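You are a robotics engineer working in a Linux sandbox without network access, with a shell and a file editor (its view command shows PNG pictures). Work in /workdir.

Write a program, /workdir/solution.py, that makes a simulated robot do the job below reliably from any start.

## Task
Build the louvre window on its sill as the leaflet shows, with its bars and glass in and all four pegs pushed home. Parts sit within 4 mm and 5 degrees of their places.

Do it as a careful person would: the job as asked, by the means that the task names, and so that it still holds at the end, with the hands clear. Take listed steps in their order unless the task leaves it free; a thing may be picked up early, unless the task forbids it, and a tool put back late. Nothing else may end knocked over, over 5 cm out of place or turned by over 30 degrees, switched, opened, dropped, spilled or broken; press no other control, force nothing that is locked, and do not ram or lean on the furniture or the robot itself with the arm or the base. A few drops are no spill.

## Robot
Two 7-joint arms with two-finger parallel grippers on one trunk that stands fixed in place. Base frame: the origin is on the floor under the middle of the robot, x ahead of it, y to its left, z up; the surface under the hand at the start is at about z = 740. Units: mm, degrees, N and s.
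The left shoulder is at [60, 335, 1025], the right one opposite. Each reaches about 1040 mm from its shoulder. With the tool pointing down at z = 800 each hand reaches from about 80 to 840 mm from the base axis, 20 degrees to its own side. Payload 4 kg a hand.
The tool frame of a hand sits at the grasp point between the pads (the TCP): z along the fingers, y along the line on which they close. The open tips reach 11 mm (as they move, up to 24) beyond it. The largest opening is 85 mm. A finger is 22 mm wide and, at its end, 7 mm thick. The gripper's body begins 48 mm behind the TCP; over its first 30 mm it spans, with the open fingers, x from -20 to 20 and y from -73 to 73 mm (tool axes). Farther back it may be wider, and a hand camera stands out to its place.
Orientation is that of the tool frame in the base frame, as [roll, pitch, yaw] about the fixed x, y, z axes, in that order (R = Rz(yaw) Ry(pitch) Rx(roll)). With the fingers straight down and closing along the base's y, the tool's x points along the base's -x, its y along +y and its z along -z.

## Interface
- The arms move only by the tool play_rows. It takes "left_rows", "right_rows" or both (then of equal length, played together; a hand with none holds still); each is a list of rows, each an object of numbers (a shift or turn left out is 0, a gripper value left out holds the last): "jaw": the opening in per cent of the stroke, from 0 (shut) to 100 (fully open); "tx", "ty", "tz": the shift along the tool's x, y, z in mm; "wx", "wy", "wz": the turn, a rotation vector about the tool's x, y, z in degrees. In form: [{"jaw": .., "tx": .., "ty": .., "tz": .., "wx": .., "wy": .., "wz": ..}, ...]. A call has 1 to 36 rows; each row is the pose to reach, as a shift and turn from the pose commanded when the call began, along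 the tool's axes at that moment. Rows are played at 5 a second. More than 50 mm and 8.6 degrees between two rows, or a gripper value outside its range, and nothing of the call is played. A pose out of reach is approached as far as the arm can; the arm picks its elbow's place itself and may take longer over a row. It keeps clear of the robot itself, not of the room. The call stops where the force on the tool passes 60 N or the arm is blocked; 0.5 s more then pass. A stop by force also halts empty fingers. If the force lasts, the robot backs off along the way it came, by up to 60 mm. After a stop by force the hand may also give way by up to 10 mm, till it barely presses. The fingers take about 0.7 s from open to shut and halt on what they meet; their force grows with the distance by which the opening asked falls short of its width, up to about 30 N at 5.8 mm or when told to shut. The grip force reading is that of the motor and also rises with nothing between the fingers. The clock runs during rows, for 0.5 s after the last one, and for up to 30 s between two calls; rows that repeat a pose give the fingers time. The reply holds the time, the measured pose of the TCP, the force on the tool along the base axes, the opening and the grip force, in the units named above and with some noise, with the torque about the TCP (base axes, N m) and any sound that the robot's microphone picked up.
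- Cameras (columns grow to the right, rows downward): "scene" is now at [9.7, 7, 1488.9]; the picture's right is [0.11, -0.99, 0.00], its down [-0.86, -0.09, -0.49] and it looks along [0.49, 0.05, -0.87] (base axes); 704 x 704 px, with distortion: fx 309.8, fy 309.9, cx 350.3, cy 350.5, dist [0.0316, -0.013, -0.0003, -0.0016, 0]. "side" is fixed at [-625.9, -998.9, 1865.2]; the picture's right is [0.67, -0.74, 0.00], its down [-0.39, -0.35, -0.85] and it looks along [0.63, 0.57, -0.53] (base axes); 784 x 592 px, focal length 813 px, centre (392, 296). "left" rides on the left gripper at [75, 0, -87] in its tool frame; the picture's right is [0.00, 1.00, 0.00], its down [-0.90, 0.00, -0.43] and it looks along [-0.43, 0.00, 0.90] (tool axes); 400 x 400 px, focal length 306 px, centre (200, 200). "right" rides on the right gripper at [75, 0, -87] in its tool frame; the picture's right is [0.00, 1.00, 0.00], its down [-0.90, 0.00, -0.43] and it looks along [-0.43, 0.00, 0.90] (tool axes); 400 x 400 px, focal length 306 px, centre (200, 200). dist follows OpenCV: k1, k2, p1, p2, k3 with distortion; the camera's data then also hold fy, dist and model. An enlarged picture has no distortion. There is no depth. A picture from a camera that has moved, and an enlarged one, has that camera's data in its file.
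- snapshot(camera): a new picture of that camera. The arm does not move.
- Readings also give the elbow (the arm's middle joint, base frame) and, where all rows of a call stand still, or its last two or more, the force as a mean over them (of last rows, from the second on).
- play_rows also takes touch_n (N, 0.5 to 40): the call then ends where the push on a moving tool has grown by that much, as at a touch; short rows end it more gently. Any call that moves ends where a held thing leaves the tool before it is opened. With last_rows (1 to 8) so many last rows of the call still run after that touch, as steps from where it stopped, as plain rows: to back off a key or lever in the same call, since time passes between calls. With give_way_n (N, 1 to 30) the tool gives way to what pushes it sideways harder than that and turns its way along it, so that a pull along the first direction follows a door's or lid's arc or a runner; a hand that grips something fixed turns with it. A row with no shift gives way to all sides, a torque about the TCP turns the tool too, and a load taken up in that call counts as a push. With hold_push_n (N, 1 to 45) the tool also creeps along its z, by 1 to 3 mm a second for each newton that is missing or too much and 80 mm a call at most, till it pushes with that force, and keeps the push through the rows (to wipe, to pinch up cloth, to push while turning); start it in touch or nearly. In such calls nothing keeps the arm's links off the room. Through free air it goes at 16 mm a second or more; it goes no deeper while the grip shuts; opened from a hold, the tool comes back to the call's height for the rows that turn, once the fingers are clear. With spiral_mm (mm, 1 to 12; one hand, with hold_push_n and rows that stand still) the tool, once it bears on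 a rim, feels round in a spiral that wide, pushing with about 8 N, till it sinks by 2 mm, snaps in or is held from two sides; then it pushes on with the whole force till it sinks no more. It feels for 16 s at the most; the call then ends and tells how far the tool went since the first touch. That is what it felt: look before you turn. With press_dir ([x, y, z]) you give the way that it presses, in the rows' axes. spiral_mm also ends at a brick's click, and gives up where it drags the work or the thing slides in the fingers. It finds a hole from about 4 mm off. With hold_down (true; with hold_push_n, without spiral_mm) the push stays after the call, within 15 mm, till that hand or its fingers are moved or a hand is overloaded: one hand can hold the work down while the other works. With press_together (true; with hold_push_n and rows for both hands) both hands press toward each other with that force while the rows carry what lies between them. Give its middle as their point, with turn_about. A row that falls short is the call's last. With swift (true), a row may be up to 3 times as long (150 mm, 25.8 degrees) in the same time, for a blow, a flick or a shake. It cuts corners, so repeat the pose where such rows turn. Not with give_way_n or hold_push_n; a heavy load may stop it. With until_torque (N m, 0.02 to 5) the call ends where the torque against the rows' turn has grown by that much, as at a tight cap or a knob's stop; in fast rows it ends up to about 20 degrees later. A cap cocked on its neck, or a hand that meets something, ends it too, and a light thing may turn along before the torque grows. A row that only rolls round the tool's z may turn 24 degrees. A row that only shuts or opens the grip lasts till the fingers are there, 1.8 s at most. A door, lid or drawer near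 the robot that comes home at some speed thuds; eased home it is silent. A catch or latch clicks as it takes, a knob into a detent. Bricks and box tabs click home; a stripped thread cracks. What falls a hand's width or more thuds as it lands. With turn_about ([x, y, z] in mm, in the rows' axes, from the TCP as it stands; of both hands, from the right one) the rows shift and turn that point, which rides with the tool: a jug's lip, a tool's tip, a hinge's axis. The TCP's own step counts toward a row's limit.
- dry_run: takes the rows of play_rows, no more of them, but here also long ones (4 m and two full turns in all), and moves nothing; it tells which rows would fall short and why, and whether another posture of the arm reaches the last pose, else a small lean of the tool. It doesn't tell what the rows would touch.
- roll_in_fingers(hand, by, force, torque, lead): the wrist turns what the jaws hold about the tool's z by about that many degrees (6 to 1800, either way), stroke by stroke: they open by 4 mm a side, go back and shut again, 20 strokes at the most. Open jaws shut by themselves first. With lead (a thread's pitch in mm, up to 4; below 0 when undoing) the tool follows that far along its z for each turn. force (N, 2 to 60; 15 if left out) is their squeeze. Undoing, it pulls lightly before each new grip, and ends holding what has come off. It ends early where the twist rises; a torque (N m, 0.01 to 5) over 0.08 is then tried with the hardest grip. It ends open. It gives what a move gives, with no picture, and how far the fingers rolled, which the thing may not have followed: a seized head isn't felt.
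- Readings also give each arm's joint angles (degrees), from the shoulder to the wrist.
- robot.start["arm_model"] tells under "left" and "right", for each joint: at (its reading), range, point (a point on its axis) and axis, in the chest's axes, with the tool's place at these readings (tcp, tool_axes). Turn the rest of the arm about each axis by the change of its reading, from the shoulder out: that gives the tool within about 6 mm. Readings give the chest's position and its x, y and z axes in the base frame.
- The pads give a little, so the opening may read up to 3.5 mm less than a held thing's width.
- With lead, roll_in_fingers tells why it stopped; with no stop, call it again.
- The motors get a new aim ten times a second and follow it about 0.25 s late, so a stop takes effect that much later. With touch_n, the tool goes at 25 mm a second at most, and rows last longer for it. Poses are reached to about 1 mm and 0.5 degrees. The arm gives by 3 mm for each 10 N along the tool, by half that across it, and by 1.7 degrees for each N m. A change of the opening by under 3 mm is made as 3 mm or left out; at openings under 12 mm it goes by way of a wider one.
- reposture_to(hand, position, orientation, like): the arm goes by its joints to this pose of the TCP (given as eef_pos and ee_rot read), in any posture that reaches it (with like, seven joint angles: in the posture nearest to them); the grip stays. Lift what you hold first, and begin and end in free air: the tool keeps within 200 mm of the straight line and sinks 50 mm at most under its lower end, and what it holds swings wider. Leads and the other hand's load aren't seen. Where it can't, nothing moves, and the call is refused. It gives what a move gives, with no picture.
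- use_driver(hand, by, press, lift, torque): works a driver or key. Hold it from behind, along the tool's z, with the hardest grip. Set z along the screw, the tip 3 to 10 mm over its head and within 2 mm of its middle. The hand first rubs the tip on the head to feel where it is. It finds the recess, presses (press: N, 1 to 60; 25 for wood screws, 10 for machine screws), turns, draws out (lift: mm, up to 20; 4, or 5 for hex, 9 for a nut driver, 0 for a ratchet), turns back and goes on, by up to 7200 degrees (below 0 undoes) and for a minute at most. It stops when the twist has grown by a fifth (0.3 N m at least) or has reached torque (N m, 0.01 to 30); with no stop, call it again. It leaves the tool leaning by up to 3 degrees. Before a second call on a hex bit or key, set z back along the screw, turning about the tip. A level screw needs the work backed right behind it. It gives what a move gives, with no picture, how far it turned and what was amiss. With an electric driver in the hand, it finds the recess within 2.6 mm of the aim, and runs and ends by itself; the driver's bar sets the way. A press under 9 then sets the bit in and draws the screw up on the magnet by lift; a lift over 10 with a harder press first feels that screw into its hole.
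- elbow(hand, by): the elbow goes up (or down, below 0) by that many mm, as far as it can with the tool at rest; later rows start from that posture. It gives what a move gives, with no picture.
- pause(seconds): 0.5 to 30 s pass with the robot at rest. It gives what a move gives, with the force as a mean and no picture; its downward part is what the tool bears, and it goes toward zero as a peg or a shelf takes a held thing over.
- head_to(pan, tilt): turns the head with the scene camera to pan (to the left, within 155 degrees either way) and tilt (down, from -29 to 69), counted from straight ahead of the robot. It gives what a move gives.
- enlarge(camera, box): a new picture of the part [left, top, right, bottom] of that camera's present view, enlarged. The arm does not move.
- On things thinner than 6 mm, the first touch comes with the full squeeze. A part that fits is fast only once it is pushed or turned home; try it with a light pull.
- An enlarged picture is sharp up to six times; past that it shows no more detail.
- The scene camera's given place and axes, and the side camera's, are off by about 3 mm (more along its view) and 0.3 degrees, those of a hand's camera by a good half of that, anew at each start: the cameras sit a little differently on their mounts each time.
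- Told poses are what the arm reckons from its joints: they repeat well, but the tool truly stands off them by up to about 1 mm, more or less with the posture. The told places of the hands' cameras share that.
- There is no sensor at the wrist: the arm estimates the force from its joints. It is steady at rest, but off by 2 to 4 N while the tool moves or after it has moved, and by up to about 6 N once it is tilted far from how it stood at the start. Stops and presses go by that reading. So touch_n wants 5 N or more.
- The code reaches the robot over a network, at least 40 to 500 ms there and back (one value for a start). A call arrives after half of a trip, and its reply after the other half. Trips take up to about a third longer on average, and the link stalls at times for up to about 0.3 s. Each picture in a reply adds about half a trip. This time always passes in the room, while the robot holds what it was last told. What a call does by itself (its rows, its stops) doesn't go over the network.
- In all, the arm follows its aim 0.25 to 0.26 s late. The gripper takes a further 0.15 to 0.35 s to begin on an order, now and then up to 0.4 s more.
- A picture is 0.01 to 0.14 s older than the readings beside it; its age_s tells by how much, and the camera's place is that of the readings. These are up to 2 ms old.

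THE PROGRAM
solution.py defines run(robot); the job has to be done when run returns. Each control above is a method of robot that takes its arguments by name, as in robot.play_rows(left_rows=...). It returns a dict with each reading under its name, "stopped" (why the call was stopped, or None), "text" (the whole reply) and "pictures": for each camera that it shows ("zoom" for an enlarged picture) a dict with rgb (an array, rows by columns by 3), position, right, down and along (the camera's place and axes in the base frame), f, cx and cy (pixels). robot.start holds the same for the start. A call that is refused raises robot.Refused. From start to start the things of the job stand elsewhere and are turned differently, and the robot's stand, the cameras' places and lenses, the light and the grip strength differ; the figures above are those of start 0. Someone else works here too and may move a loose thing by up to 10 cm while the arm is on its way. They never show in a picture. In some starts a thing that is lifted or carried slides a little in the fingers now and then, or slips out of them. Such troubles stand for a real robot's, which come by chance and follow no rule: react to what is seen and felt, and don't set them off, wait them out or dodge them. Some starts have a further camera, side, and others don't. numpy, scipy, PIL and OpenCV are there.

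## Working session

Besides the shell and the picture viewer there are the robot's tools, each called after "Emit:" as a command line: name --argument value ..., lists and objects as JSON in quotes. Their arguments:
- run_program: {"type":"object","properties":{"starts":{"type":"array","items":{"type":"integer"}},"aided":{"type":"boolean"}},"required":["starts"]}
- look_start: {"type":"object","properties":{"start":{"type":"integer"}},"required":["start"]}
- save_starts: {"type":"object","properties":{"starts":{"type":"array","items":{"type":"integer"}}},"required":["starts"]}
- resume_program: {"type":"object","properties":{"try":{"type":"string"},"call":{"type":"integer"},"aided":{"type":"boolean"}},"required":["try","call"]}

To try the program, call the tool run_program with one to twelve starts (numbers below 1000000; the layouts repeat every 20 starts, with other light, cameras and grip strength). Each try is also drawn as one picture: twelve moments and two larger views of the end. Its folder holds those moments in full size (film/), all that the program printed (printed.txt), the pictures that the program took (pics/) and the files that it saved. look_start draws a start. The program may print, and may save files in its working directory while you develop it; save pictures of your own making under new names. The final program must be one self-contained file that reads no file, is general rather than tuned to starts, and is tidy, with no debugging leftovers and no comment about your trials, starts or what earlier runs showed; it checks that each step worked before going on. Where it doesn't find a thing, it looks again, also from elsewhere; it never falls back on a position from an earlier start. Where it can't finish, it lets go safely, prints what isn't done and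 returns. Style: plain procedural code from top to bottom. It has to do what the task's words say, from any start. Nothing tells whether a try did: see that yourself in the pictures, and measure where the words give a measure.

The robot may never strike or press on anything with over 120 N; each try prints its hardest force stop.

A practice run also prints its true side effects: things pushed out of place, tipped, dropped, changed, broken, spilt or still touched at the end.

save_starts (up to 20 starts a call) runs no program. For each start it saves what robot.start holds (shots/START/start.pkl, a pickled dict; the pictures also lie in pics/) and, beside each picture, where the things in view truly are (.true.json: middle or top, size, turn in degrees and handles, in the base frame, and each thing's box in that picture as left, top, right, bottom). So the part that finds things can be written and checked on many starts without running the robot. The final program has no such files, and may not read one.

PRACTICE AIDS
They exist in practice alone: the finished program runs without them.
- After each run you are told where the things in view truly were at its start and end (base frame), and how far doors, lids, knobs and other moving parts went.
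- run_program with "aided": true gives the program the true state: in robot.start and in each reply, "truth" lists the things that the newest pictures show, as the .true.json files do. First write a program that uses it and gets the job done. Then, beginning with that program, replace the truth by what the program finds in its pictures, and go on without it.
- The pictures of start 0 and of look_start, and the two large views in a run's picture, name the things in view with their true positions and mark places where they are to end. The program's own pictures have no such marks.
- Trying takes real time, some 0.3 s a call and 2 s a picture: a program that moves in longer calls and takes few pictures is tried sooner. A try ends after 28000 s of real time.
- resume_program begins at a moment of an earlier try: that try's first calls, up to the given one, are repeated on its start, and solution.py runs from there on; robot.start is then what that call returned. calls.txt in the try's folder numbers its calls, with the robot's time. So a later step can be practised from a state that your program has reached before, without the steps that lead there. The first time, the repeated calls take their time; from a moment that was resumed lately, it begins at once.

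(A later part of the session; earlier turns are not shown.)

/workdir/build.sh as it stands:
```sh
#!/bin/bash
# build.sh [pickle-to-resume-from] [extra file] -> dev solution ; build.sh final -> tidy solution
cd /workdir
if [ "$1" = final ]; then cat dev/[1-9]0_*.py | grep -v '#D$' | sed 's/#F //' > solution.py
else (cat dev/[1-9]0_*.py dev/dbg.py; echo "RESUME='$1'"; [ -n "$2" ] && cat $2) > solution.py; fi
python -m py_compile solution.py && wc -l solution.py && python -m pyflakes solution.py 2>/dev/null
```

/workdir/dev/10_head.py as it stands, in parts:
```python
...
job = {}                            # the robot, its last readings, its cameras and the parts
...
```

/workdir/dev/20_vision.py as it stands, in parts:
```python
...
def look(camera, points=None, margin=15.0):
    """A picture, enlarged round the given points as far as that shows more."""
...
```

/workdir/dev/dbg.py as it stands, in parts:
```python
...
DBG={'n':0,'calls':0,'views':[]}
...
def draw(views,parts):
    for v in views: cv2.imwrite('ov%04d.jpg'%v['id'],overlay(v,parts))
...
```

View /tmp/a.png

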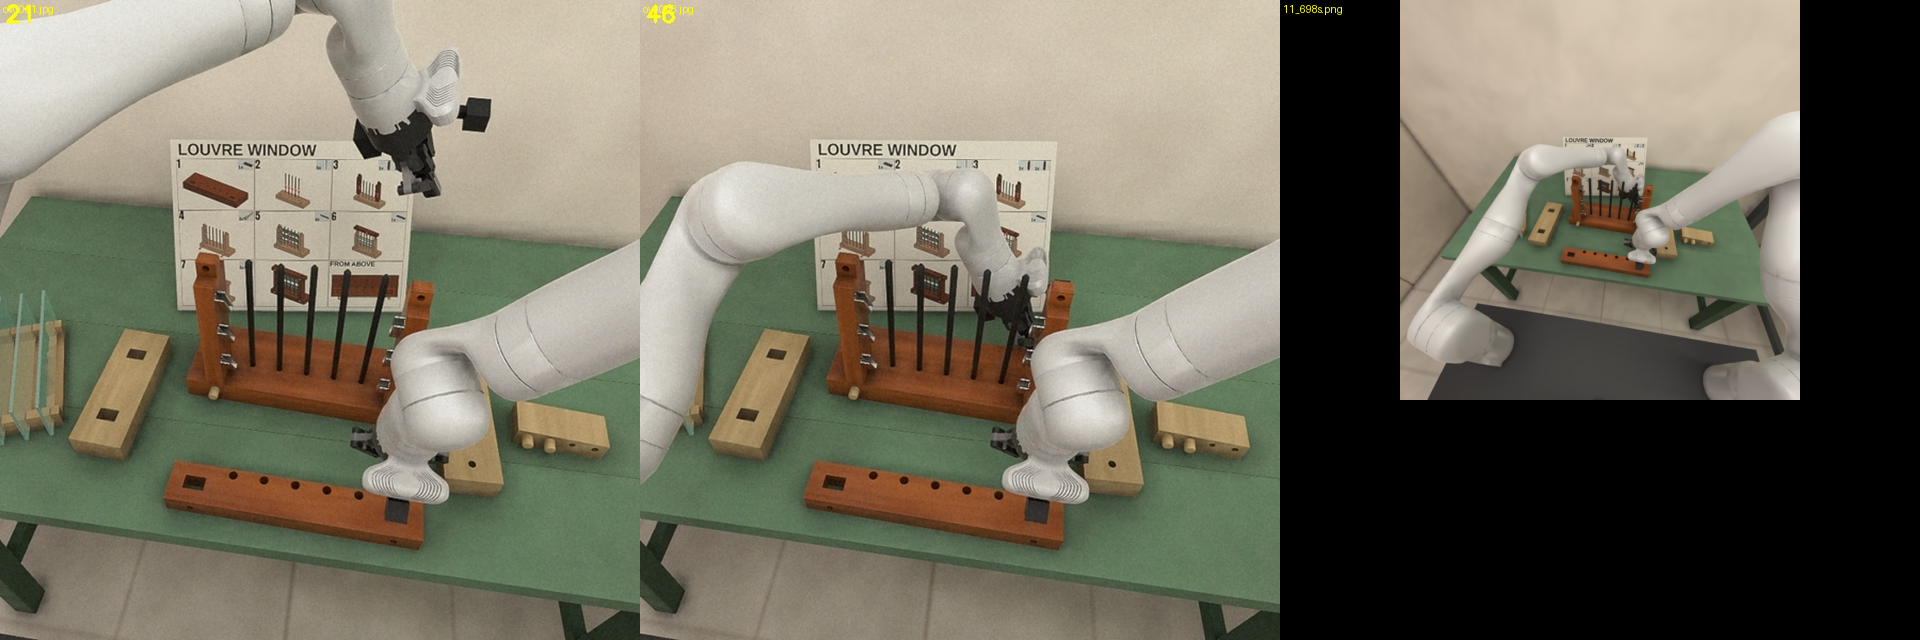

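```bash
cd /workdir; cat > dev/hook1.py <<'EOF'
def build():
    v=look('scene',[(300,-400,740),(800,500,1200)]); draw([v],[])
    print([(x['centre'][:2],x['yaw']) for x in DBG['truth'] if x['name']=='window sill'], job['last']['text'][:900])
EOF
./build.sh /workdir/runs/050_start86/job_peg2_1.pkl dev/hook1.py; sed -n 358,365p runs/050_start86/calls.txt;  sed -n 291,299p runs/050_start81/calls.txt
```

```text
1903 solution.py
358 698.5 s play_rows
359 701.1 s play_rows
360 702.4 s play_rows
361 705.1 s play_rows
362 711.0 s play_rows
363 716.5 s play_rows
364 716.7 s enlarge
365 717.4 s enlarge
291 515.5 s play_rows
292 517.9 s play_rows
293 519.2 s play_rows
294 520.4 s play_rows
295 522.8 s play_rows
296 528.5 s play_rows
297 533.3 s play_rows
298 533.4 s enlarge
299 533.9 s enlarge
```

Emit:
resume_program --try "050_start86" --call 361 --aided true

```text
start 86: the program ran to its end; ended at 706 s after 1 calls; force stops 0; side effects: none; picture: runs/054_start86/film.png
truly, at the start (base frame, mm): window sill middle [592.0, 39.0, 760.0], turned -92.0 degrees; left jamb middle [459.0, 322.0, 885.0], turned -93.0 degrees; right jamb middle [580.0, 328.0, 885.0], turned -93.0 degrees; burglar bar middle [455.0, -211.0, 875.0], turned -89.0 degrees; burglar bar middle [497.0, -204.0, 875.0], turned -89.0 degrees; burglar bar middle [539.0, -209.0, 875.0], turned -89.0 degrees; burglar bar middle [581.0, -202.0, 875.0], turned -89.0 degrees; burglar bar middle [622.0, -207.0, 875.0], turned -89.0 degrees; glass blade middle [518.0, 525.0, 788.0], turned 22.0 degrees; glass blade middle [531.0, 491.0, 788.0], turned 22.0 degrees; glass blade middle [544.0, 458.0, 788.0], turned 22.0 degrees; head rail middle [371.0, 36.0, 756.0], turned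 -91.0 degrees; frame peg middle [540.0, -300.0, 763.0], turned -95.0 degrees; frame peg middle [537.0, -332.0, 763.0], turned -95.0 degrees; frame peg middle [534.0, -364.0, 763.0], turned -95.0 degrees; frame peg middle [531.0, -396.0, 763.0], turned -95.0 degrees
truly, at the end (base frame, mm): window sill middle [565.0, 44.0, 760.0], turned -82.0 degrees; left jamb middle [513.0, 171.0, 885.0], turned -82.0 degrees; right jamb middle [551.0, -92.0, 885.0], turned -82.0 degrees; burglar bar middle [542.0, 132.0, 877.0], turned -73.0 degrees; burglar bar middle [549.0, 88.0, 877.0], turned -73.0 degrees; burglar bar middle [554.0, 42.0, 877.0], turned -73.0 degrees; burglar bar middle [561.0, 2.0, 877.0], turned -73.0 degrees; burglar bar middle [567.0, -42.0, 877.0], turned -73.0 degrees; glass blade middle [518.0, 525.0, 788.0], turned 22.0 degrees; glass blade middle [531.0, 491.0, 788.0], turned 22.0 degrees; glass blade middle [544.0, 458.0, 788.0], turned 22.0 degrees; head rail middle [371.0, 36.0, 756.0], turned -91.0 degrees; frame peg middle [540.0, -301.0, 763.0], turned -95.0 degrees; frame peg middle [537.0, -333.0, 763.0], turned -96.0 degrees; frame peg middle [498.0, -119.0, 755.0], turned 87.0 degrees; frame peg middle [501.0, 175.0, 765.0], turned -82.0 degrees
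[([565.0, 44.0], -82.0)] time_s: 705.1
left_eef_pos: [669.7, -92.5, 784.0]
left_ee_rot: [179.6, -27.2, -92.8]
left_force: [-1.5, 0.7, 0.3]
left_wrist_torque: [-0.07, -0.27, -0.06]
left_width: 0.0
left_grip_force: 22.8
left_joint angles: [13.7, 72.4, -36.0, 44.1, 10.2, 57.6, 65.1]
left_elbow: [450.1, 242.0, 1155.9]
right_eef_pos: [461.8, -92.2, 819.2]
right_ee_rot: [180.0, 19.8, 177.0]
right_force: [0.7, 1.2, -1.5]
right_wrist_torque: [-0.12, -0.06, -0.07]
right_width: 0.0
right_grip_force: 20.8
right_joint angles: [15.9, 37.2, -33.1, 116.3, 68.1, 35.8, 77.2]
right_elbow: [304.1, -267.0, 1362.2]
right joints allow a turn about the tool's z of: [360.0, -100.0]
chest position: [0.0, 0.0, 1024.9]
chest axes: [[1.0, 0.0, 0.0], [0.0, 1.0, 0.0], [0.0, 0.0, 1.0]]
head pan, tilt: [8.1, 47.2]
Not in place: head rail, glass blade, glass blade, glass blade, peg, peg, peg.
```

```bash
cd /workdir && ls && cat build.sh && wc -l dev/*.py && cat dev/10_head.py dev/20_vision.py
```

```text
__pycache__
bak
bak2
bak3
bak4
bak5
build.sh
dev
ff.sh
lg.sh
mont.py
pics
prof.py
rl.sh
runs
shots
sm.sh
solution.py
start0
sub.py
#!/bin/bash
# build.sh [pickle-to-resume-from] [extra file] -> dev solution ; build.sh final -> tidy solution
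cd /workdir
if [ "$1" = final ]; then cat dev/[1-9]0_*.py | grep -v '#D$' | sed 's/#F //' > solution.py
else (cat dev/[1-9]0_*.py dev/dbg.py; echo "RESUME='$1'"; [ -n "$2" ] && cat $2) > solution.py; fi
python -m py_compile solution.py && wc -l solution.py && python -m pyflakes solution.py 2>/dev/null
   256 dev/10_head.py
   321 dev/20_vision.py
   237 dev/30_motion.py
   160 dev/40_find.py
   158 dev/50_handle.py
   249 dev/60_steps.py
   352 dev/70_recover.py
    68 dev/80_job.py
    18 dev/90_run.py
    47 dev/base0.py
     5 dev/cases.py
    80 dev/dbg.py
    11 dev/fuse.py
     3 dev/hook1.py
    50 dev/ik.py
     7 dev/lay.py
    74 dev/off.py
    27 dev/t1.py
    22 dev/t10.py
    14 dev/t11.py
    30 dev/t12.py
    51 dev/t13.py
    12 dev/t14.py
    16 dev/t15.py
    15 dev/t16.py
    47 dev/t2.py
    23 dev/t20.py
    34 dev/t21.py
    11 dev/t22.py
    21 dev/t23.py
    29 dev/t24.py
    12 dev/t25.py
    18 dev/t26.py
    30 dev/t27.py
    16 dev/t28.py
    37 dev/t3.py
     7 dev/t30.py
    18 dev/t4.py
    10 dev/t5.py
    30 dev/t6.py
    13 dev/t7.py
     8 dev/t8.py
    16 dev/t9.py
    65 dev/tools.py
    13 dev/up.py
     5 dev/v.py
  2746 total
"""Builds the louvre window: bars, jambs, sill pegs, glass blades, head rail, head pegs.

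Every part has an outline model that is fitted to the edges in the pictures: where it
lies, again in the fingers just before it goes in, and once more where it ends.
Poses are 4 x 4 matrices in the base frame, in mm. The sill's frame has its origin in the
middle of its top, x away from the robot, y along the sill and z up.
"""
import itertools

import cv2
import numpy as np
from scipy.spatial.transform import Rotation

TABLE = 740.0
CLEAR = 1090.0                      # an empty hand at this height passes over everything
UP = np.array([0.0, 0.0, 1.0])
HANDS = ("left", "right")
SIDE = {"left": 1, "right": -1}
SHOULDER = {"left": np.array([60.0, 335.0, 1025.0]), "right": np.array([60.0, -335.0, 1025.0])}
PARKED = [-50.0, 21.0, -61.0, 66.0, 19.0, 103.0, 144.0]     # the joints of an arm with its elbow out
WRIST = 309.5                       # from the grasp point back to the wrist

FRAME_X = -33.0                     # the plane of the jambs and the head rail, on the sill
JAMB_Y = 139.0
BAR_X, BAR_PITCH = -13.0, 44.0
BAR_LENGTH, BAR_DEPTH = 254.0, 30.0
BAR_TOP = np.array([0.0, 0.0, BAR_LENGTH, 1.0])
BAR_SWAY = 6.0                      # how far the top of a bar can lean, for the play in its hole
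JAMB_HEIGHT, TENON = 210.0, 29.0
CLIP_LEAN, CLIP_PITCH, CLIP_DEPTH = 30.0, 66.0, 63.5
PEG_HEAD, PEG_SHAFT, PEG_ROOM = 16.0, 50.0, 105.0
ROLLS = (0, -10, 10, -19, 19, -27, 27)  # how far the hand may be rolled about a peg

# Slack: how far a thing may be off, along and about its own axes (mm, degrees).
ON_TABLE = (10, 10, 0, 0, 0, 5)
IN_FINGERS = (4, 1.5, 5, 0.7, 3, 0.7)
LENS = (1, 1, 1, 0.1, 0.1, 0.1)
# The ways in which each kind of part may stand in its seat: how far out to the front, and with what play.
IN_SEAT = {"bar": [(0, (0, 0, 0, 1.8, 1.8, 0))],
           "jamb": [(0, (1, 1, 1.5, 1, 1, 1)), (0, (1, 1, 14, 1, 1, 1))],
           "peg": [(0, (4, 1.5, 1, 0, 0, 4))] + [(out, (4, 2.5, 1, 0, 0, 10)) for out in range(42, 0, -7)],
           "glass blade": [(0, (4, 3, 0, 0, 2, 1))],
           "head rail": [(0, (5, 4, 2, 0.5, 1, 1)), (0, (5, 4, 16, 3.5, 2, 1))]}

GAMMA = 1.8
# Colours, as log(red / green) and log(blue / green) beyond those of the table.
TINT = {"wood": (0.95, -0.3), "beech": (0.48, -0.13), "glass": (0.1, 0.19), "pane": (0.0, 0.15), "iron": (0.28, 0.12)}

job = {}                            # the robot, its last readings, its cameras and the parts


class Trouble(Exception):
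    """A step that did not work, and may be tried again."""


class Lost(Exception):
    """A part that cannot be got back."""


# ---------------------------------------------------------------- geometry

def shift(x=0.0, y=0.0, z=0.0):
    pose = np.eye(4)
    pose[:3, 3] = x, y, z
    return pose


def turn(axis, degrees):
    pose = np.eye(4)
    pose[:3, :3] = Rotation.from_euler(axis, degrees, degrees=True).as_matrix()
    return pose


def from_twist(twist):
    """The pose for a shift (mm) and a rotation vector (degrees)."""
    pose = shift(*twist[:3])
    pose[:3, :3] = Rotation.from_rotvec(twist[3:], degrees=True).as_matrix()
    return pose


def between(start, end):
    """The shift and rotation vector that lead from start to end, in the axes of start."""
    step = inverse(start) @ end
    return np.r_[step[:3, 3], Rotation.from_matrix(step[:3, :3]).as_rotvec(degrees=True)]


def inverse(pose):
    return np.linalg.inv(pose)


def apply(pose, points):
    return np.asarray(points, float) @ pose[:3, :3].T + pose[:3, 3]


def norm(vector):
    return np.linalg.norm(vector, axis=-1)


def yaw_of(pose):
    return np.degrees(np.arctan2(pose[1, 0], pose[0, 0]))


def level(pose):
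    """The pose with its place and heading, stood upright."""
    return shift(*pose[:3, 3]) @ turn("z", yaw_of(pose))


def pointing(lean=0.0, spin=0.0):
    """A tool that points down, spun about its axis, its fingers leaning ahead."""
    return turn("y", -lean) @ turn("z", spin) @ turn("y", 180)


# ---------------------------------------------------------------- models of the parts
# A model has solid boxes that hide what lies behind them, sharp edges (points with
# their directions), round pieces whose outline depends on the view, and spots of colour.

def box(low, high, pose=np.eye(4)):
    low, high = np.array(low, float), np.array(high, float)
    return pose @ shift(*(low + high) / 2), np.abs(high - low) / 2


def box_corners(solid):
    return apply(solid[0], list(itertools.product((-1, 1), repeat=3)) * solid[1])


def line(a, b, step=3.0):
    a, b = np.array(a, float), np.array(b, float)
    count = max(1, int(norm(b - a) / step))
    points = a + np.outer((np.arange(count) + 0.5) / count, b - a)
    return np.hstack([points, np.tile((b - a) / norm(b - a), (count, 1))])


def box_edges(solid, step=3.0):
    pose, half = solid
    edges = []
    for axis in range(3):
        for a, b in ((1, 1), (1, -1), (-1, 1), (-1, -1)):
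            ends = np.roll([[-1, a, b], [1, a, b]], axis, axis=1) * half
            edges.append(line(*apply(pose, ends), step))
    return np.vstack(edges)


def rectangle(pose, half_x, half_y, step=2.0):
    corners = apply(pose, [(-half_x, -half_y, 0), (half_x, -half_y, 0), (half_x, half_y, 0), (-half_x, half_y, 0)])
    return np.vstack([line(corners[i - 1], corners[i], step) for i in range(4)])


def ring(pose, radius, count=20):
    angle = np.arange(count) * 2 * np.pi / count
    cos, sin, zero = np.cos(angle), np.sin(angle), np.zeros(count)
    return np.hstack([apply(pose, radius * np.c_[cos, sin, zero]), np.c_[-sin, cos, zero] @ pose[:3, :3].T])


def turned_piece(pose, profile):
    """Points on a round piece; profile lists (z, radius)."""
    return np.vstack([ring(pose @ shift(z=z), radius, 32)[:, :3] for z, radius in profile])


def model(solids, edges=(), rounds=(), spots=(), tint=None):
    return {"solids": solids, "edges": np.vstack([np.zeros((0, 6)), *edges]), "rounds": rounds,
            "spots": np.vstack([np.zeros((0, 6)), *spots])[:, :3], "tint": tint}


def beam_model(depth, length, height, middle, mortise, bar_radius, peg_z):
    """The sill or the head rail; the origin is in the middle of its top."""
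    solid = box((-depth / 2, -length / 2, -height), (depth / 2, length / 2, 0))
    edges = [box_edges(solid, 5.0)] + [ring(shift(-depth / 2, y, peg_z) @ turn("y", 90), 4.5, 32) for y in (-JAMB_Y, JAMB_Y)]
    for z in (0, -height):
        edges += [rectangle(shift(middle, y, z), mortise[0] / 2, mortise[1] / 2) for y in (-JAMB_Y, JAMB_Y)]
        edges += [ring(shift(middle + BAR_X - FRAME_X, k * BAR_PITCH, z), bar_radius, 14) for k in range(-2, 3)]
    spots = [rectangle(np.eye(4), depth / 2 - 5, length / 2 - 8, 25.0)]
    return model([solid], edges, spots=spots, tint="wood")


def clip_frame(index):
    """A clip's floor in the jamb's frame: z runs out of its mouth, x across it."""
    return shift(6.8, 0, 7.2 + CLIP_PITCH * index) @ turn("y", -CLIP_LEAN)


def jamb_model(side):
    """The left (side 1) or right (-1) jamb; the origin is in the middle of its lower shoulder."""
    top = JAMB_HEIGHT + TENON
    solids = [box((-29, -14, 0), (29, 14, JAMB_HEIGHT)),
              box((-9, -14, JAMB_HEIGHT), (9, 14, top - 4)), box((-9, -14, 4 - TENON), (9, 14, 0))]
    solids += [box((-6.4, -14 * side, -3), (6.4, -27.4 * side, CLIP_DEPTH), clip_frame(k)) for k in range(3)]
    edges = [box_edges(solid, step) for solid, step in zip(solids, (4, 2, 2, 5, 5, 5))]
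    edges += [rectangle(shift(z=z), 6, 11) for z in (top, -TENON)]
    edges += [ring(shift(-9, 0, z) @ turn("y", 90), 5.0) for z in (JAMB_HEIGHT + 15, -15)]
    spots = [line((-24, 8 * side, 10), (-24, 8 * side, JAMB_HEIGHT - 10), 15), line((0, 0, JAMB_HEIGHT), (0, 0, top - 4))]
    return model(solids, edges, spots=spots, tint="wood")


def bar_model():
    """The origin is at the foot."""
    profile = [(0, 2), (5, 5), (BAR_LENGTH - 5, 5), (BAR_LENGTH, 2)]
    return model([box((-3.5, -3.5, 3), (3.5, 3.5, BAR_LENGTH - 3))], rounds=[turned_piece(np.eye(4), profile)], tint="iron")


def peg_model():
    """The origin is under the head; x runs along the shaft."""
    head = turned_piece(turn("y", 90), [(-PEG_HEAD, 6.2), (0.5 - PEG_HEAD, 7.2), (1.5 - PEG_HEAD, 7.7), (-1, 7.7), (0, 7)])
    shaft = turned_piece(turn("y", 90), [(0, 4.1), (PEG_SHAFT - 6, 4.1), (PEG_SHAFT, 2.5)])
    solids = [box((-PEG_HEAD, -5.4, -5.4), (0, 5.4, 5.4)), box((0, -2.9, -2.9), (PEG_SHAFT - 4, 2.9, 2.9))]
    return model(solids, rounds=[head, shaft], spots=[line((-PEG_HEAD, 0, 0), (-4, 0, 0))], tint="beech")


def blade_model():
    """The origin is in the middle of the lower edge; y runs along the blade."""
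    solid = box((-2.5, -123, 0), (2.5, 123, 76))
    edges = [rectangle(shift(z=76), 2.5, 123, 4.0)]
    edges += [rectangle(shift(0, y, 38) @ turn("x", 90), 2.5, 38) for y in (-123, 123)]
    edges += [line((-2.5, y, 76), (2.5, y, 76), 0.6) for y in (-123, 123)]
    return model([solid], edges, spots=[line((0, -122, 76), (0, 122, 76), 6)], tint="glass")


def block_model(length, width, height):
    """A beech holder; the origin is in the middle of its top."""
    solid = box((-length / 2, -width / 2, -height), (length / 2, width / 2, 0))
    spots = [rectangle(np.eye(4), length / 2 - 6, width / 2 - 6, 15.0)]
    return model([solid], [box_edges(solid)], spots=spots, tint="beech")


def fingers_model():
    """The edges of the wide open finger tips that the hand's camera sees, in the tool's frame."""
    lines = [((x, y, -24), (x, y, 6)) for x, y in ((-11, 42.5), (11, 43.9), (11, 49))]
    lines += [((x, y, z), (x, y + 4, z)) for x, y, z in ((-11, 42.5, -26.5), (11, 45, -26.5), (11, 45, 7.3))]
    lines.append(((-7, 42.5, 11), (7, 42.5, 11)))
    return model([box((-20, -73, -78), (20, 73, -48))], [line(*np.multiply(ends, (1, side, 1)), 1.0) for ends in lines for side in (-1, 1)])


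# For each kind of part: the hand that fits it, that tool's pose in the part's frame, and the width gripped.
GRIPS = {"bar": ("right", shift(z=BAR_LENGTH - 12) @ pointing(22), 10),
         "jamb": ("left", shift(z=JAMB_HEIGHT + 7) @ pointing(18), 28),
         "peg": ("right", shift(-19, 0, 12) @ pointing(14), 15),
         "glass blade": ("left", shift(z=64) @ pointing(0, 90), 5),
         "head rail": ("left", shift(z=-6) @ turn("x", -12) @ pointing(0, 90), 58)}


def new_part(name, shape, pose, holder=None):
    """A thing of the job. One that has a holder goes where that goes, and is given in its frame."""
    part = {"name": name, "model": shape, "holder": holder, "pose": holder["pose"] @ pose if holder else pose,
            "home": False, "astray": False}
    job["parts"].append(part)
    return part


def contents(holder):
    return [part for part in job["parts"] if part["holder"] is holder]


def relocate(thing, pose, apart=()):
    """Notes a thing's new pose, and with it those of what it holds, but for the parts listed."""
    for part in contents(thing):
        if not any(part is other for other in apart):
            part["pose"] = pose @ inverse(thing["pose"]) @ part["pose"]
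    thing["pose"] = pose

# ---------------------------------------------------------------- pictures

def lens_pose(camera):
    """Where a camera is told to be now."""
    return job["scene"]["told"] if camera == "scene" else tool_pose(camera) @ job[camera]["on_tool"]


def told_pose(picture):
    pose = shift(*picture["position"])
    pose[:3, :3] = Rotation.from_matrix(np.c_[picture["right"], picture["down"], picture["along"]]).as_matrix()
    return pose


def develop(rgb):
    """Linear light, in which edges lie true, and log brightness, in which shadows matter little."""
    rgb = rgb.astype(np.float32)
    shade = np.log(cv2.GaussianBlur(rgb, (0, 0), 1.0) + 12)
    slopes = [cv2.Sobel(shade, cv2.CV_32F, *way) / 8 for way in ((1, 0), (0, 1))]
    return {"light": cv2.GaussianBlur((rgb + 12) ** GAMMA, (0, 0), 0.8), "size": len(rgb), "slopes": slopes,
            "tints": shade[..., ::2] - shade[..., 1:2],
            "grain": max(0.002, float(np.median(norm(slopes[0][::3, ::3]))))}


def set_up_cameras():
    for camera in ("scene",) + HANDS:
        picture = job["last"]["pictures"][camera]
        job[camera] = {"told": told_pose(picture), "f": picture["f"], "size": picture["rgb"].shape[0],
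                       "centre": np.array([picture["cx"], picture["cy"]]), "mount": np.eye(4)}
        if camera in HANDS:
            tool = tool_pose(camera)
            job[camera].update(pose=tool, model=model([]), trail=[], on_tool=inverse(tool) @ told_pose(picture))


def hand_solids(tool, opening):
    """Rough boxes round a hand: six for its fingers, then its body and its camera."""
    half, tip = opening / 2, finger_reach(opening)
    fingers = [box((-wide, side * half, tip - back), (wide, side * (half + thick), tip - front), tool)
               for wide, thick, front, back in ((11.5, 8, 0, 22), (14, 16, 22, 42), (18, 36, 42, 104)) for side in (-1, 1)]
    return fingers + [box((-46, -46, -350), (46, 46, -80), tool), box((-21, -45 - half, -80), (21, 45 + half, -47), tool),
                      box((20, -20, -140), (100, 20, -80), tool), box((0, -48, -185), (85, 48, -140), tool)]


def arm_solids(hand, own_camera):
    """Rough boxes round an arm, to know what it hides."""
    tool = tool_pose(hand)
    solids = hand_solids(tool, job["last"][hand + "_width"])[:6 if own_camera else None]
    if not own_camera:
        elbow = np.array(job["last"][hand + "_elbow"])
        for end in (SHOULDER[hand], apply(tool, (0, 0, -310))):
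            link = shift(*elbow)
            link[:3, :3] = Rotation.align_vectors([end - elbow], [(0, 0, 1)])[0].as_matrix()
            solids.append(box((-50, -50, -50), (50, 50, norm(end - elbow) + 50), link))
    return solids


def look(camera, points=None, margin=15.0):
    """A picture, enlarged round the given points as far as that shows more."""
    lens = job[camera]
    size, low = lens["size"], np.zeros(2)
    if points is not None:
        seen = apply(inverse(lens_pose(camera) @ lens["mount"]), np.atleast_2d(points))
        depth = np.maximum(seen[:, 2:], 20.0)
        pixels, pad = lens["centre"] + lens["f"] * seen[:, :2] / depth, margin * lens["f"] / depth
        first, last = np.clip((pixels - pad).min(0), 0, size), np.clip((pixels + pad).max(0), 0, size)
        size = np.clip((last - first).max(), size / 6, size)
        low = np.clip((first + last - size) / 2, 0, lens["size"] - size)
    picture = job["robot"].enlarge(camera=camera, box=[float(v) for v in (*low, *(low + size))])["pictures"]["zoom"]
    view = {"camera": camera, "told": told_pose(picture), "f": picture["f"], **develop(picture["rgb"]),
            "centre": np.array([picture["cx"], picture["cy"]]),
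            "arms": [solid for hand in HANDS for solid in arm_solids(hand, hand == camera)]}
    view["pose"] = view["told"] @ lens["mount"]
    if "table" not in lens:
        colours = view["tints"].reshape(-1, 2)
        lens["table"] = np.median(colours[colours[:, 0] < np.percentile(colours[:, 0], 8) + 0.1], axis=0)
    return view


def project(view, points):
    seen = apply(inverse(view["pose"]), points)
    return view["centre"] + view["f"] * seen[..., :2] / np.maximum(seen[..., 2:], 1.0)


def sample(image, pixels):
    pixels = (pixels - 0.5).astype(np.float32)
    return cv2.remap(image, pixels[..., 0], pixels[..., 1], cv2.INTER_LINEAR, borderMode=cv2.BORDER_REPLICATE)


def hidden(points, eye, solids):
    """Which points lie in or behind one of the boxes."""
    covered = np.zeros(len(points), bool)
    for pose, half in solids:
        start = (points - pose[:3, 3]) @ pose[:3, :3]
        ray = (eye - pose[:3, 3]) @ pose[:3, :3] - start + 1e-9
        near, far = (-half + 0.05 - start) / ray, (half - 0.05 - start) / ray
        enter, leave = np.minimum(near, far).max(1), np.maximum(near, far).min(1)
        covered |= (enter < leave) & (leave > 0) & (enter < 1)
    return covered


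def solids_of(part):
    return [(part["pose"] @ pose, half) for pose, half in part["model"]["solids"]]


def members(thing):
    """A hand or a rack that has no model of its own is known by what it holds."""
    return [thing] if thing["model"]["solids"] else contents(thing)


def corners(thing):
    return np.vstack([box_corners(solid) for part in members(thing) for solid in solids_of(part)])


def outline(view, thing, alone=False):
    """The edges that the view should show, in the thing's frame.

    For a thing taken alone, only itself and its contents count as hiding them.
    """
    others = [thing] + contents(thing) if alone else job["parts"]
    cover = [solid for part in others if part["model"]["tint"] != "glass" for solid in solids_of(part)]
    found = [np.zeros((0, 6))]
    for part in members(thing):
        edges = [part["model"]["edges"]]
        for cloud in part["model"]["rounds"]:
            pixels = project(view, apply(part["pose"], cloud)).astype(np.float32)
            hull = cloud[cv2.convexHull(pixels, returnPoints=False)[:, 0]]
            edges += [line(hull[i - 1], hull[i], 2.5) for i in range(len(hull))]
        edges = np.vstack(edges)
        if not alone:
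            pixels = project(view, apply(part["pose"], edges[:, :3]))
            edges = edges[((pixels > 4) & (pixels < view["size"] - 4)).all(1)]
        solids = cover + solids_of(part) + ([] if alone else view["arms"])
        edges = edges[~hidden(apply(part["pose"], edges[:, :3]), view["pose"][:3, 3], solids)]
        seat = inverse(thing["pose"]) @ part["pose"]
        found.append(np.c_[apply(seat, edges[:, :3]), edges[:, 3:] @ seat[:3, :3].T])
    return np.vstack(found)


def match_edges(view, part, reach, contrast=3):
    """Looks to both sides of the part's outline for the picture's edges, reach mm far.

    Gives the outline's points in the part's frame, the way in space that each is measured
    along, and how far that way the picture's edge lies (nan where there is none).
    """
    edges = outline(view, part)
    if len(edges) == 0:
        return np.zeros((0, 3)), np.zeros((0, 3)), np.zeros(0)
    points = apply(part["pose"], edges[:, :3])
    pixels = project(view, points)
    along = project(view, points + 0.1 * edges[:, 3:] @ part["pose"][:3, :3].T) - pixels
    along /= norm(along)[:, None] + 1e-9
    across = np.c_[-along[:, 1], along[:, 0]]
    seen = apply(inverse(view["pose"]), points)
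    scale = view["f"] / seen[:, 2]
    width = max(reach * np.median(scale), 2.0)
    steps = np.arange(-np.ceil(width) - 1, np.ceil(width) + 1.1, 0.5)
    grid = pixels[:, None] + steps[None, :, None] * across[:, None]
    profile = sum(sample(view["light"], grid + k * along[:, None]) for k in (-2, 0, 2))
    profile /= GAMMA * np.exp(np.log(profile).mean(1, keepdims=True))
    slope, steps = norm(profile[:, 2:] - profile[:, :-2]), steps[1:-1]
    before, peak, after = slope[:, :-2], slope[:, 1:-1], slope[:, 2:]
    merit = np.sqrt(peak) * ((peak >= before) & (peak > after) & (peak > contrast * view["grain"]))
    merit *= np.exp(-(steps[1:-1] / width) ** 2)
    best = np.arange(len(points)), merit.argmax(1)
    bend = np.minimum(before[best] - 2 * peak[best] + after[best], -1e-9)
    offset = steps[1:-1][best[1]] + 0.25 * (before[best] - after[best]) / bend
    way = np.c_[across, -(across * seen[:, :2]).sum(1) / seen[:, 2]] @ view["pose"][:3, :3].T
    return edges[:, :3], way, np.where(merit[best] > 0, offset / scale, np.nan)


def support(views, *parts):
    """The share of the parts' visible outline that has an edge in the pictures. That of glass is bright, and blurred by glare."""
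    tolerance, contrast = (1.5, 6) if members(parts[0])[0]["model"]["tint"] == "glass" else (0.8, 3)
    offsets = np.concatenate([match_edges(view, part, 1.25 * tolerance, contrast)[2] for view in views for part in parts])
    return np.sum(np.abs(offsets) < tolerance) / max(len(offsets), 20)


def fit(views, free, reach=3.0, mounts=None, expected=None):
    """Moves parts until their outlines lie on the pictures' edges.

    free lists (part, slack), the slack being how far it may be off its present (or expected)
    pose along and about its own axes. mounts gives a slack to cameras. Gives their fitted mounts.
    """
    mounts = mounts or {}
    seats = {view["camera"]: inverse(view["told"]) @ view["pose"] for view in views}
    nodes = [part for part, _ in free] + [{"pose": seats[camera]} for camera in mounts]
    slack = np.concatenate([np.array(s, float) for s in [s for _, s in free] + list(mounts.values())]) + 1e-4
    priors = (expected or [part["pose"] for part, _ in free]) + [job[camera]["mount"] for camera in mounts]
    column = {camera: 6 * (len(free) + i) for i, camera in enumerate(mounts)}
    for reach in np.geomspace(reach, 1.0, 6):
        rows, offsets = [], []
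        for view in views:
            for i, (part, _) in enumerate(free):
                points, way, offset = match_edges(view, part, reach)
                found = np.isfinite(offset)
                points, way = points[found], way[found]
                row = np.zeros((len(points), len(slack)))
                local = way @ part["pose"][:3, :3]
                row[:, 6 * i:6 * i + 6] = np.c_[local, np.radians(np.cross(points, local))]
                if view["camera"] in mounts:
                    seen, local = apply(inverse(view["pose"]) @ part["pose"], points), way @ view["pose"][:3, :3]
                    first = column[view["camera"]]
                    row[:, first:first + 6] = -np.c_[local, np.radians(np.cross(seen, local))]
                rows.append(row)
                offsets.append(offset[found])
        rows, offsets = np.vstack(rows), np.concatenate(offsets)
        drift = np.concatenate([between(prior, node["pose"]) for prior, node in zip(priors, nodes)])
        step = np.zeros(len(slack))
        for spread in reach * np.array([1, 0.5, 0.3, 0.25, 0.25]):
            weighted = rows.T / (1 + ((offsets - rows @ step) / spread) ** 2) ** 2
            step = np.linalg.solve(weighted @ rows + np.diag(slack ** -2), weighted @ offsets - drift / slack ** 2)
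        for node, twist in zip(nodes, step.reshape(-1, 6)):
            relocate(node, node["pose"] @ from_twist(twist), apart=nodes)
        for view in views:
            if view["camera"] in mounts:
                view["pose"] = view["told"] @ nodes[column[view["camera"]] // 6]["pose"]
    return {camera: nodes[first // 6]["pose"] for camera, first in column.items()}


def edge_distances(view):
    """For eight directions, each pixel's distance from the nearest edge of that direction."""
    if "distances" not in view:
        dx, dy = view["slopes"]
        strongest = np.argmax(dx ** 2 + dy ** 2, axis=2)[..., None]
        dx, dy = (np.take_along_axis(slope, strongest, 2)[..., 0] for slope in (dx, dy))
        counts = [np.clip(slope * 20 / view["grain"], -30000, 30000).astype(np.int16) for slope in (dx, dy)]
        edges = cv2.Canny(*counts, 50, 100, L2gradient=True) > 0
        direction = np.arctan2(dy, dx) * 8 / np.pi
        maps = [~(edges & (np.abs((direction - k) % 8 - 4) < 0.9)) for k in range(8)]
        view["distances"] = np.stack([cv2.distanceTransform(m.astype(np.uint8), cv2.DIST_L2, 3) for m in maps])
    return view["distances"]


def rate_poses(view, pose, edges, spots, twists, grain, weights=None):
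    """How well the edges and the spots of colour would match the view at each twist from the pose."""
    seen_from = inverse(view["pose"]) @ pose
    turns = (seen_from[:3, :3] @ Rotation.from_rotvec(twists[:, 3:], degrees=True).as_matrix()).astype(np.float32)
    origins = apply(seen_from, twists[:, :3]).astype(np.float32)[:, :, None]

    def place(points):
        seen = turns @ points.T.astype(np.float32) + origins
        scale = np.float32(view["f"]) / np.maximum(seen[:, 2], 1)
        u, v = seen[:, 0] * scale + np.float32(view["centre"][0]), seen[:, 1] * scale + np.float32(view["centre"][1])
        inside = (u > 0) & (v > 0) & (u < view["size"]) & (v < view["size"])
        return u, v, (v.astype(int) * inside, u.astype(int) * inside), inside, scale

    u, v, pixel, inside, scale = place(edges[:, :3])
    u2, v2 = place(edges[:, :3] + edges[:, 3:])[:2]
    direction = np.rint(np.arctan2(v2 - v, u2 - u) * (8 / np.pi)).astype(int) % 8
    distance = edge_distances(view)[(direction, *pixel)] / (grain * scale + 1)
    rating = np.average(np.maximum(1 - distance, 0) * inside, 1, weights)
    for tint, points in spots.items():
        _, _, pixel, inside, _ = place(points)
        rating *= 0.2 + 0.8 * (likeness(view, tint)[pixel] * inside).mean(1)
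    return rating


def likeness(view, tint):
    """How much each pixel has that colour, from 0 to 1."""
    if tint not in view:
        off = view["tints"] - job[view["camera"]]["table"] - TINT[tint]
        view[tint] = np.exp(-(norm(off) / (0.1 + 0.25 * norm(TINT[tint]))) ** 4)
        if tint == "iron":
            view[tint] *= view["light"][..., 1] < np.median(view["light"][..., 1])
    return view[tint]


def coloured(view, part):
    """The share of the part's spots that have its colour in the view."""
    pixels = project(view, apply(part["pose"], part["model"]["spots"]))
    return sample(likeness(view, part["model"]["tint"]), pixels[None]).mean()


def search(views, thing, span):
    """Moves the thing to its best match within span, along and about its own axes."""
    random, span = np.random.default_rng(0), np.array(span, float)
    wide = span[:3].max() > 30
    shown = [(view, outline(view, thing, alone=wide)) for view in views]
    shown = [(view, random.permutation(edges)[:160], len(edges)) for view, edges in shown if len(edges) > 5]
    if not shown:
        return
    spots = {}
    if wide and members(thing)[0]["model"]["tint"]:
        points = [apply(inverse(thing["pose"]) @ part["pose"], part["model"]["spots"]) for part in members(thing)]
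        spots[members(thing)[0]["model"]["tint"]] = random.permutation(np.vstack(points))[:40]
    points = np.vstack([edges for _, edges, _ in shown])[:, :3]
    levers = np.r_[1, 1, 1, [np.radians(norm(np.delete(points, axis, 1)).max()) for axis in range(3)]]
    twists = random.uniform(-span, span, (40000 if wide else 3000, 6))
    twists[0] = 0
    for grain in (12, 6, 3, 1.5) if wide else (5, 2.5, 1.2):
        rating = sum(count * np.concatenate([rate_poses(view, thing["pose"], edges, spots, twists[i:i + 4000], grain)
                                             for i in range(0, len(twists), 4000)]) for view, edges, count in shown)
        best = twists[np.argsort(-rating)[:100]]
        jitter = random.normal(0, grain / 3, (3000, 6)) / levers
        twists = np.clip(np.vstack([best, np.repeat(best, 30, axis=0) + jitter]), -span, span)
    relocate(thing, thing["pose"] @ from_twist(best[0]))


def measure(views, thing, span, slack):
    """Finds a thing's pose within span of where it is expected. Gives the share of its outline that is seen there."""
    expected = thing["pose"]
    search(views, thing, span)
    fit(views, [(thing, slack)], 2.0, expected=[expected])
    return support(views, thing)


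def measure_about(views, part, pivot, span, slack):
    """Measures a part, with the span and the slack given along and about the axes of the pivot."""
    holder, part["holder"] = part["holder"], {"pose": pivot, "model": model([])}
    seen = measure(views, part["holder"], span, slack)
    part["holder"] = holder
    return seen


def align(view, anchor, span):
    """Roughly corrects a view's pose, so that it shows the anchor where that is known to be."""
    pose = anchor["pose"]
    if len(outline(view, anchor)) >= 15:
        search([view], anchor, span)
        view["pose"] = pose @ inverse(anchor["pose"]) @ view["pose"]
        relocate(anchor, pose)
```

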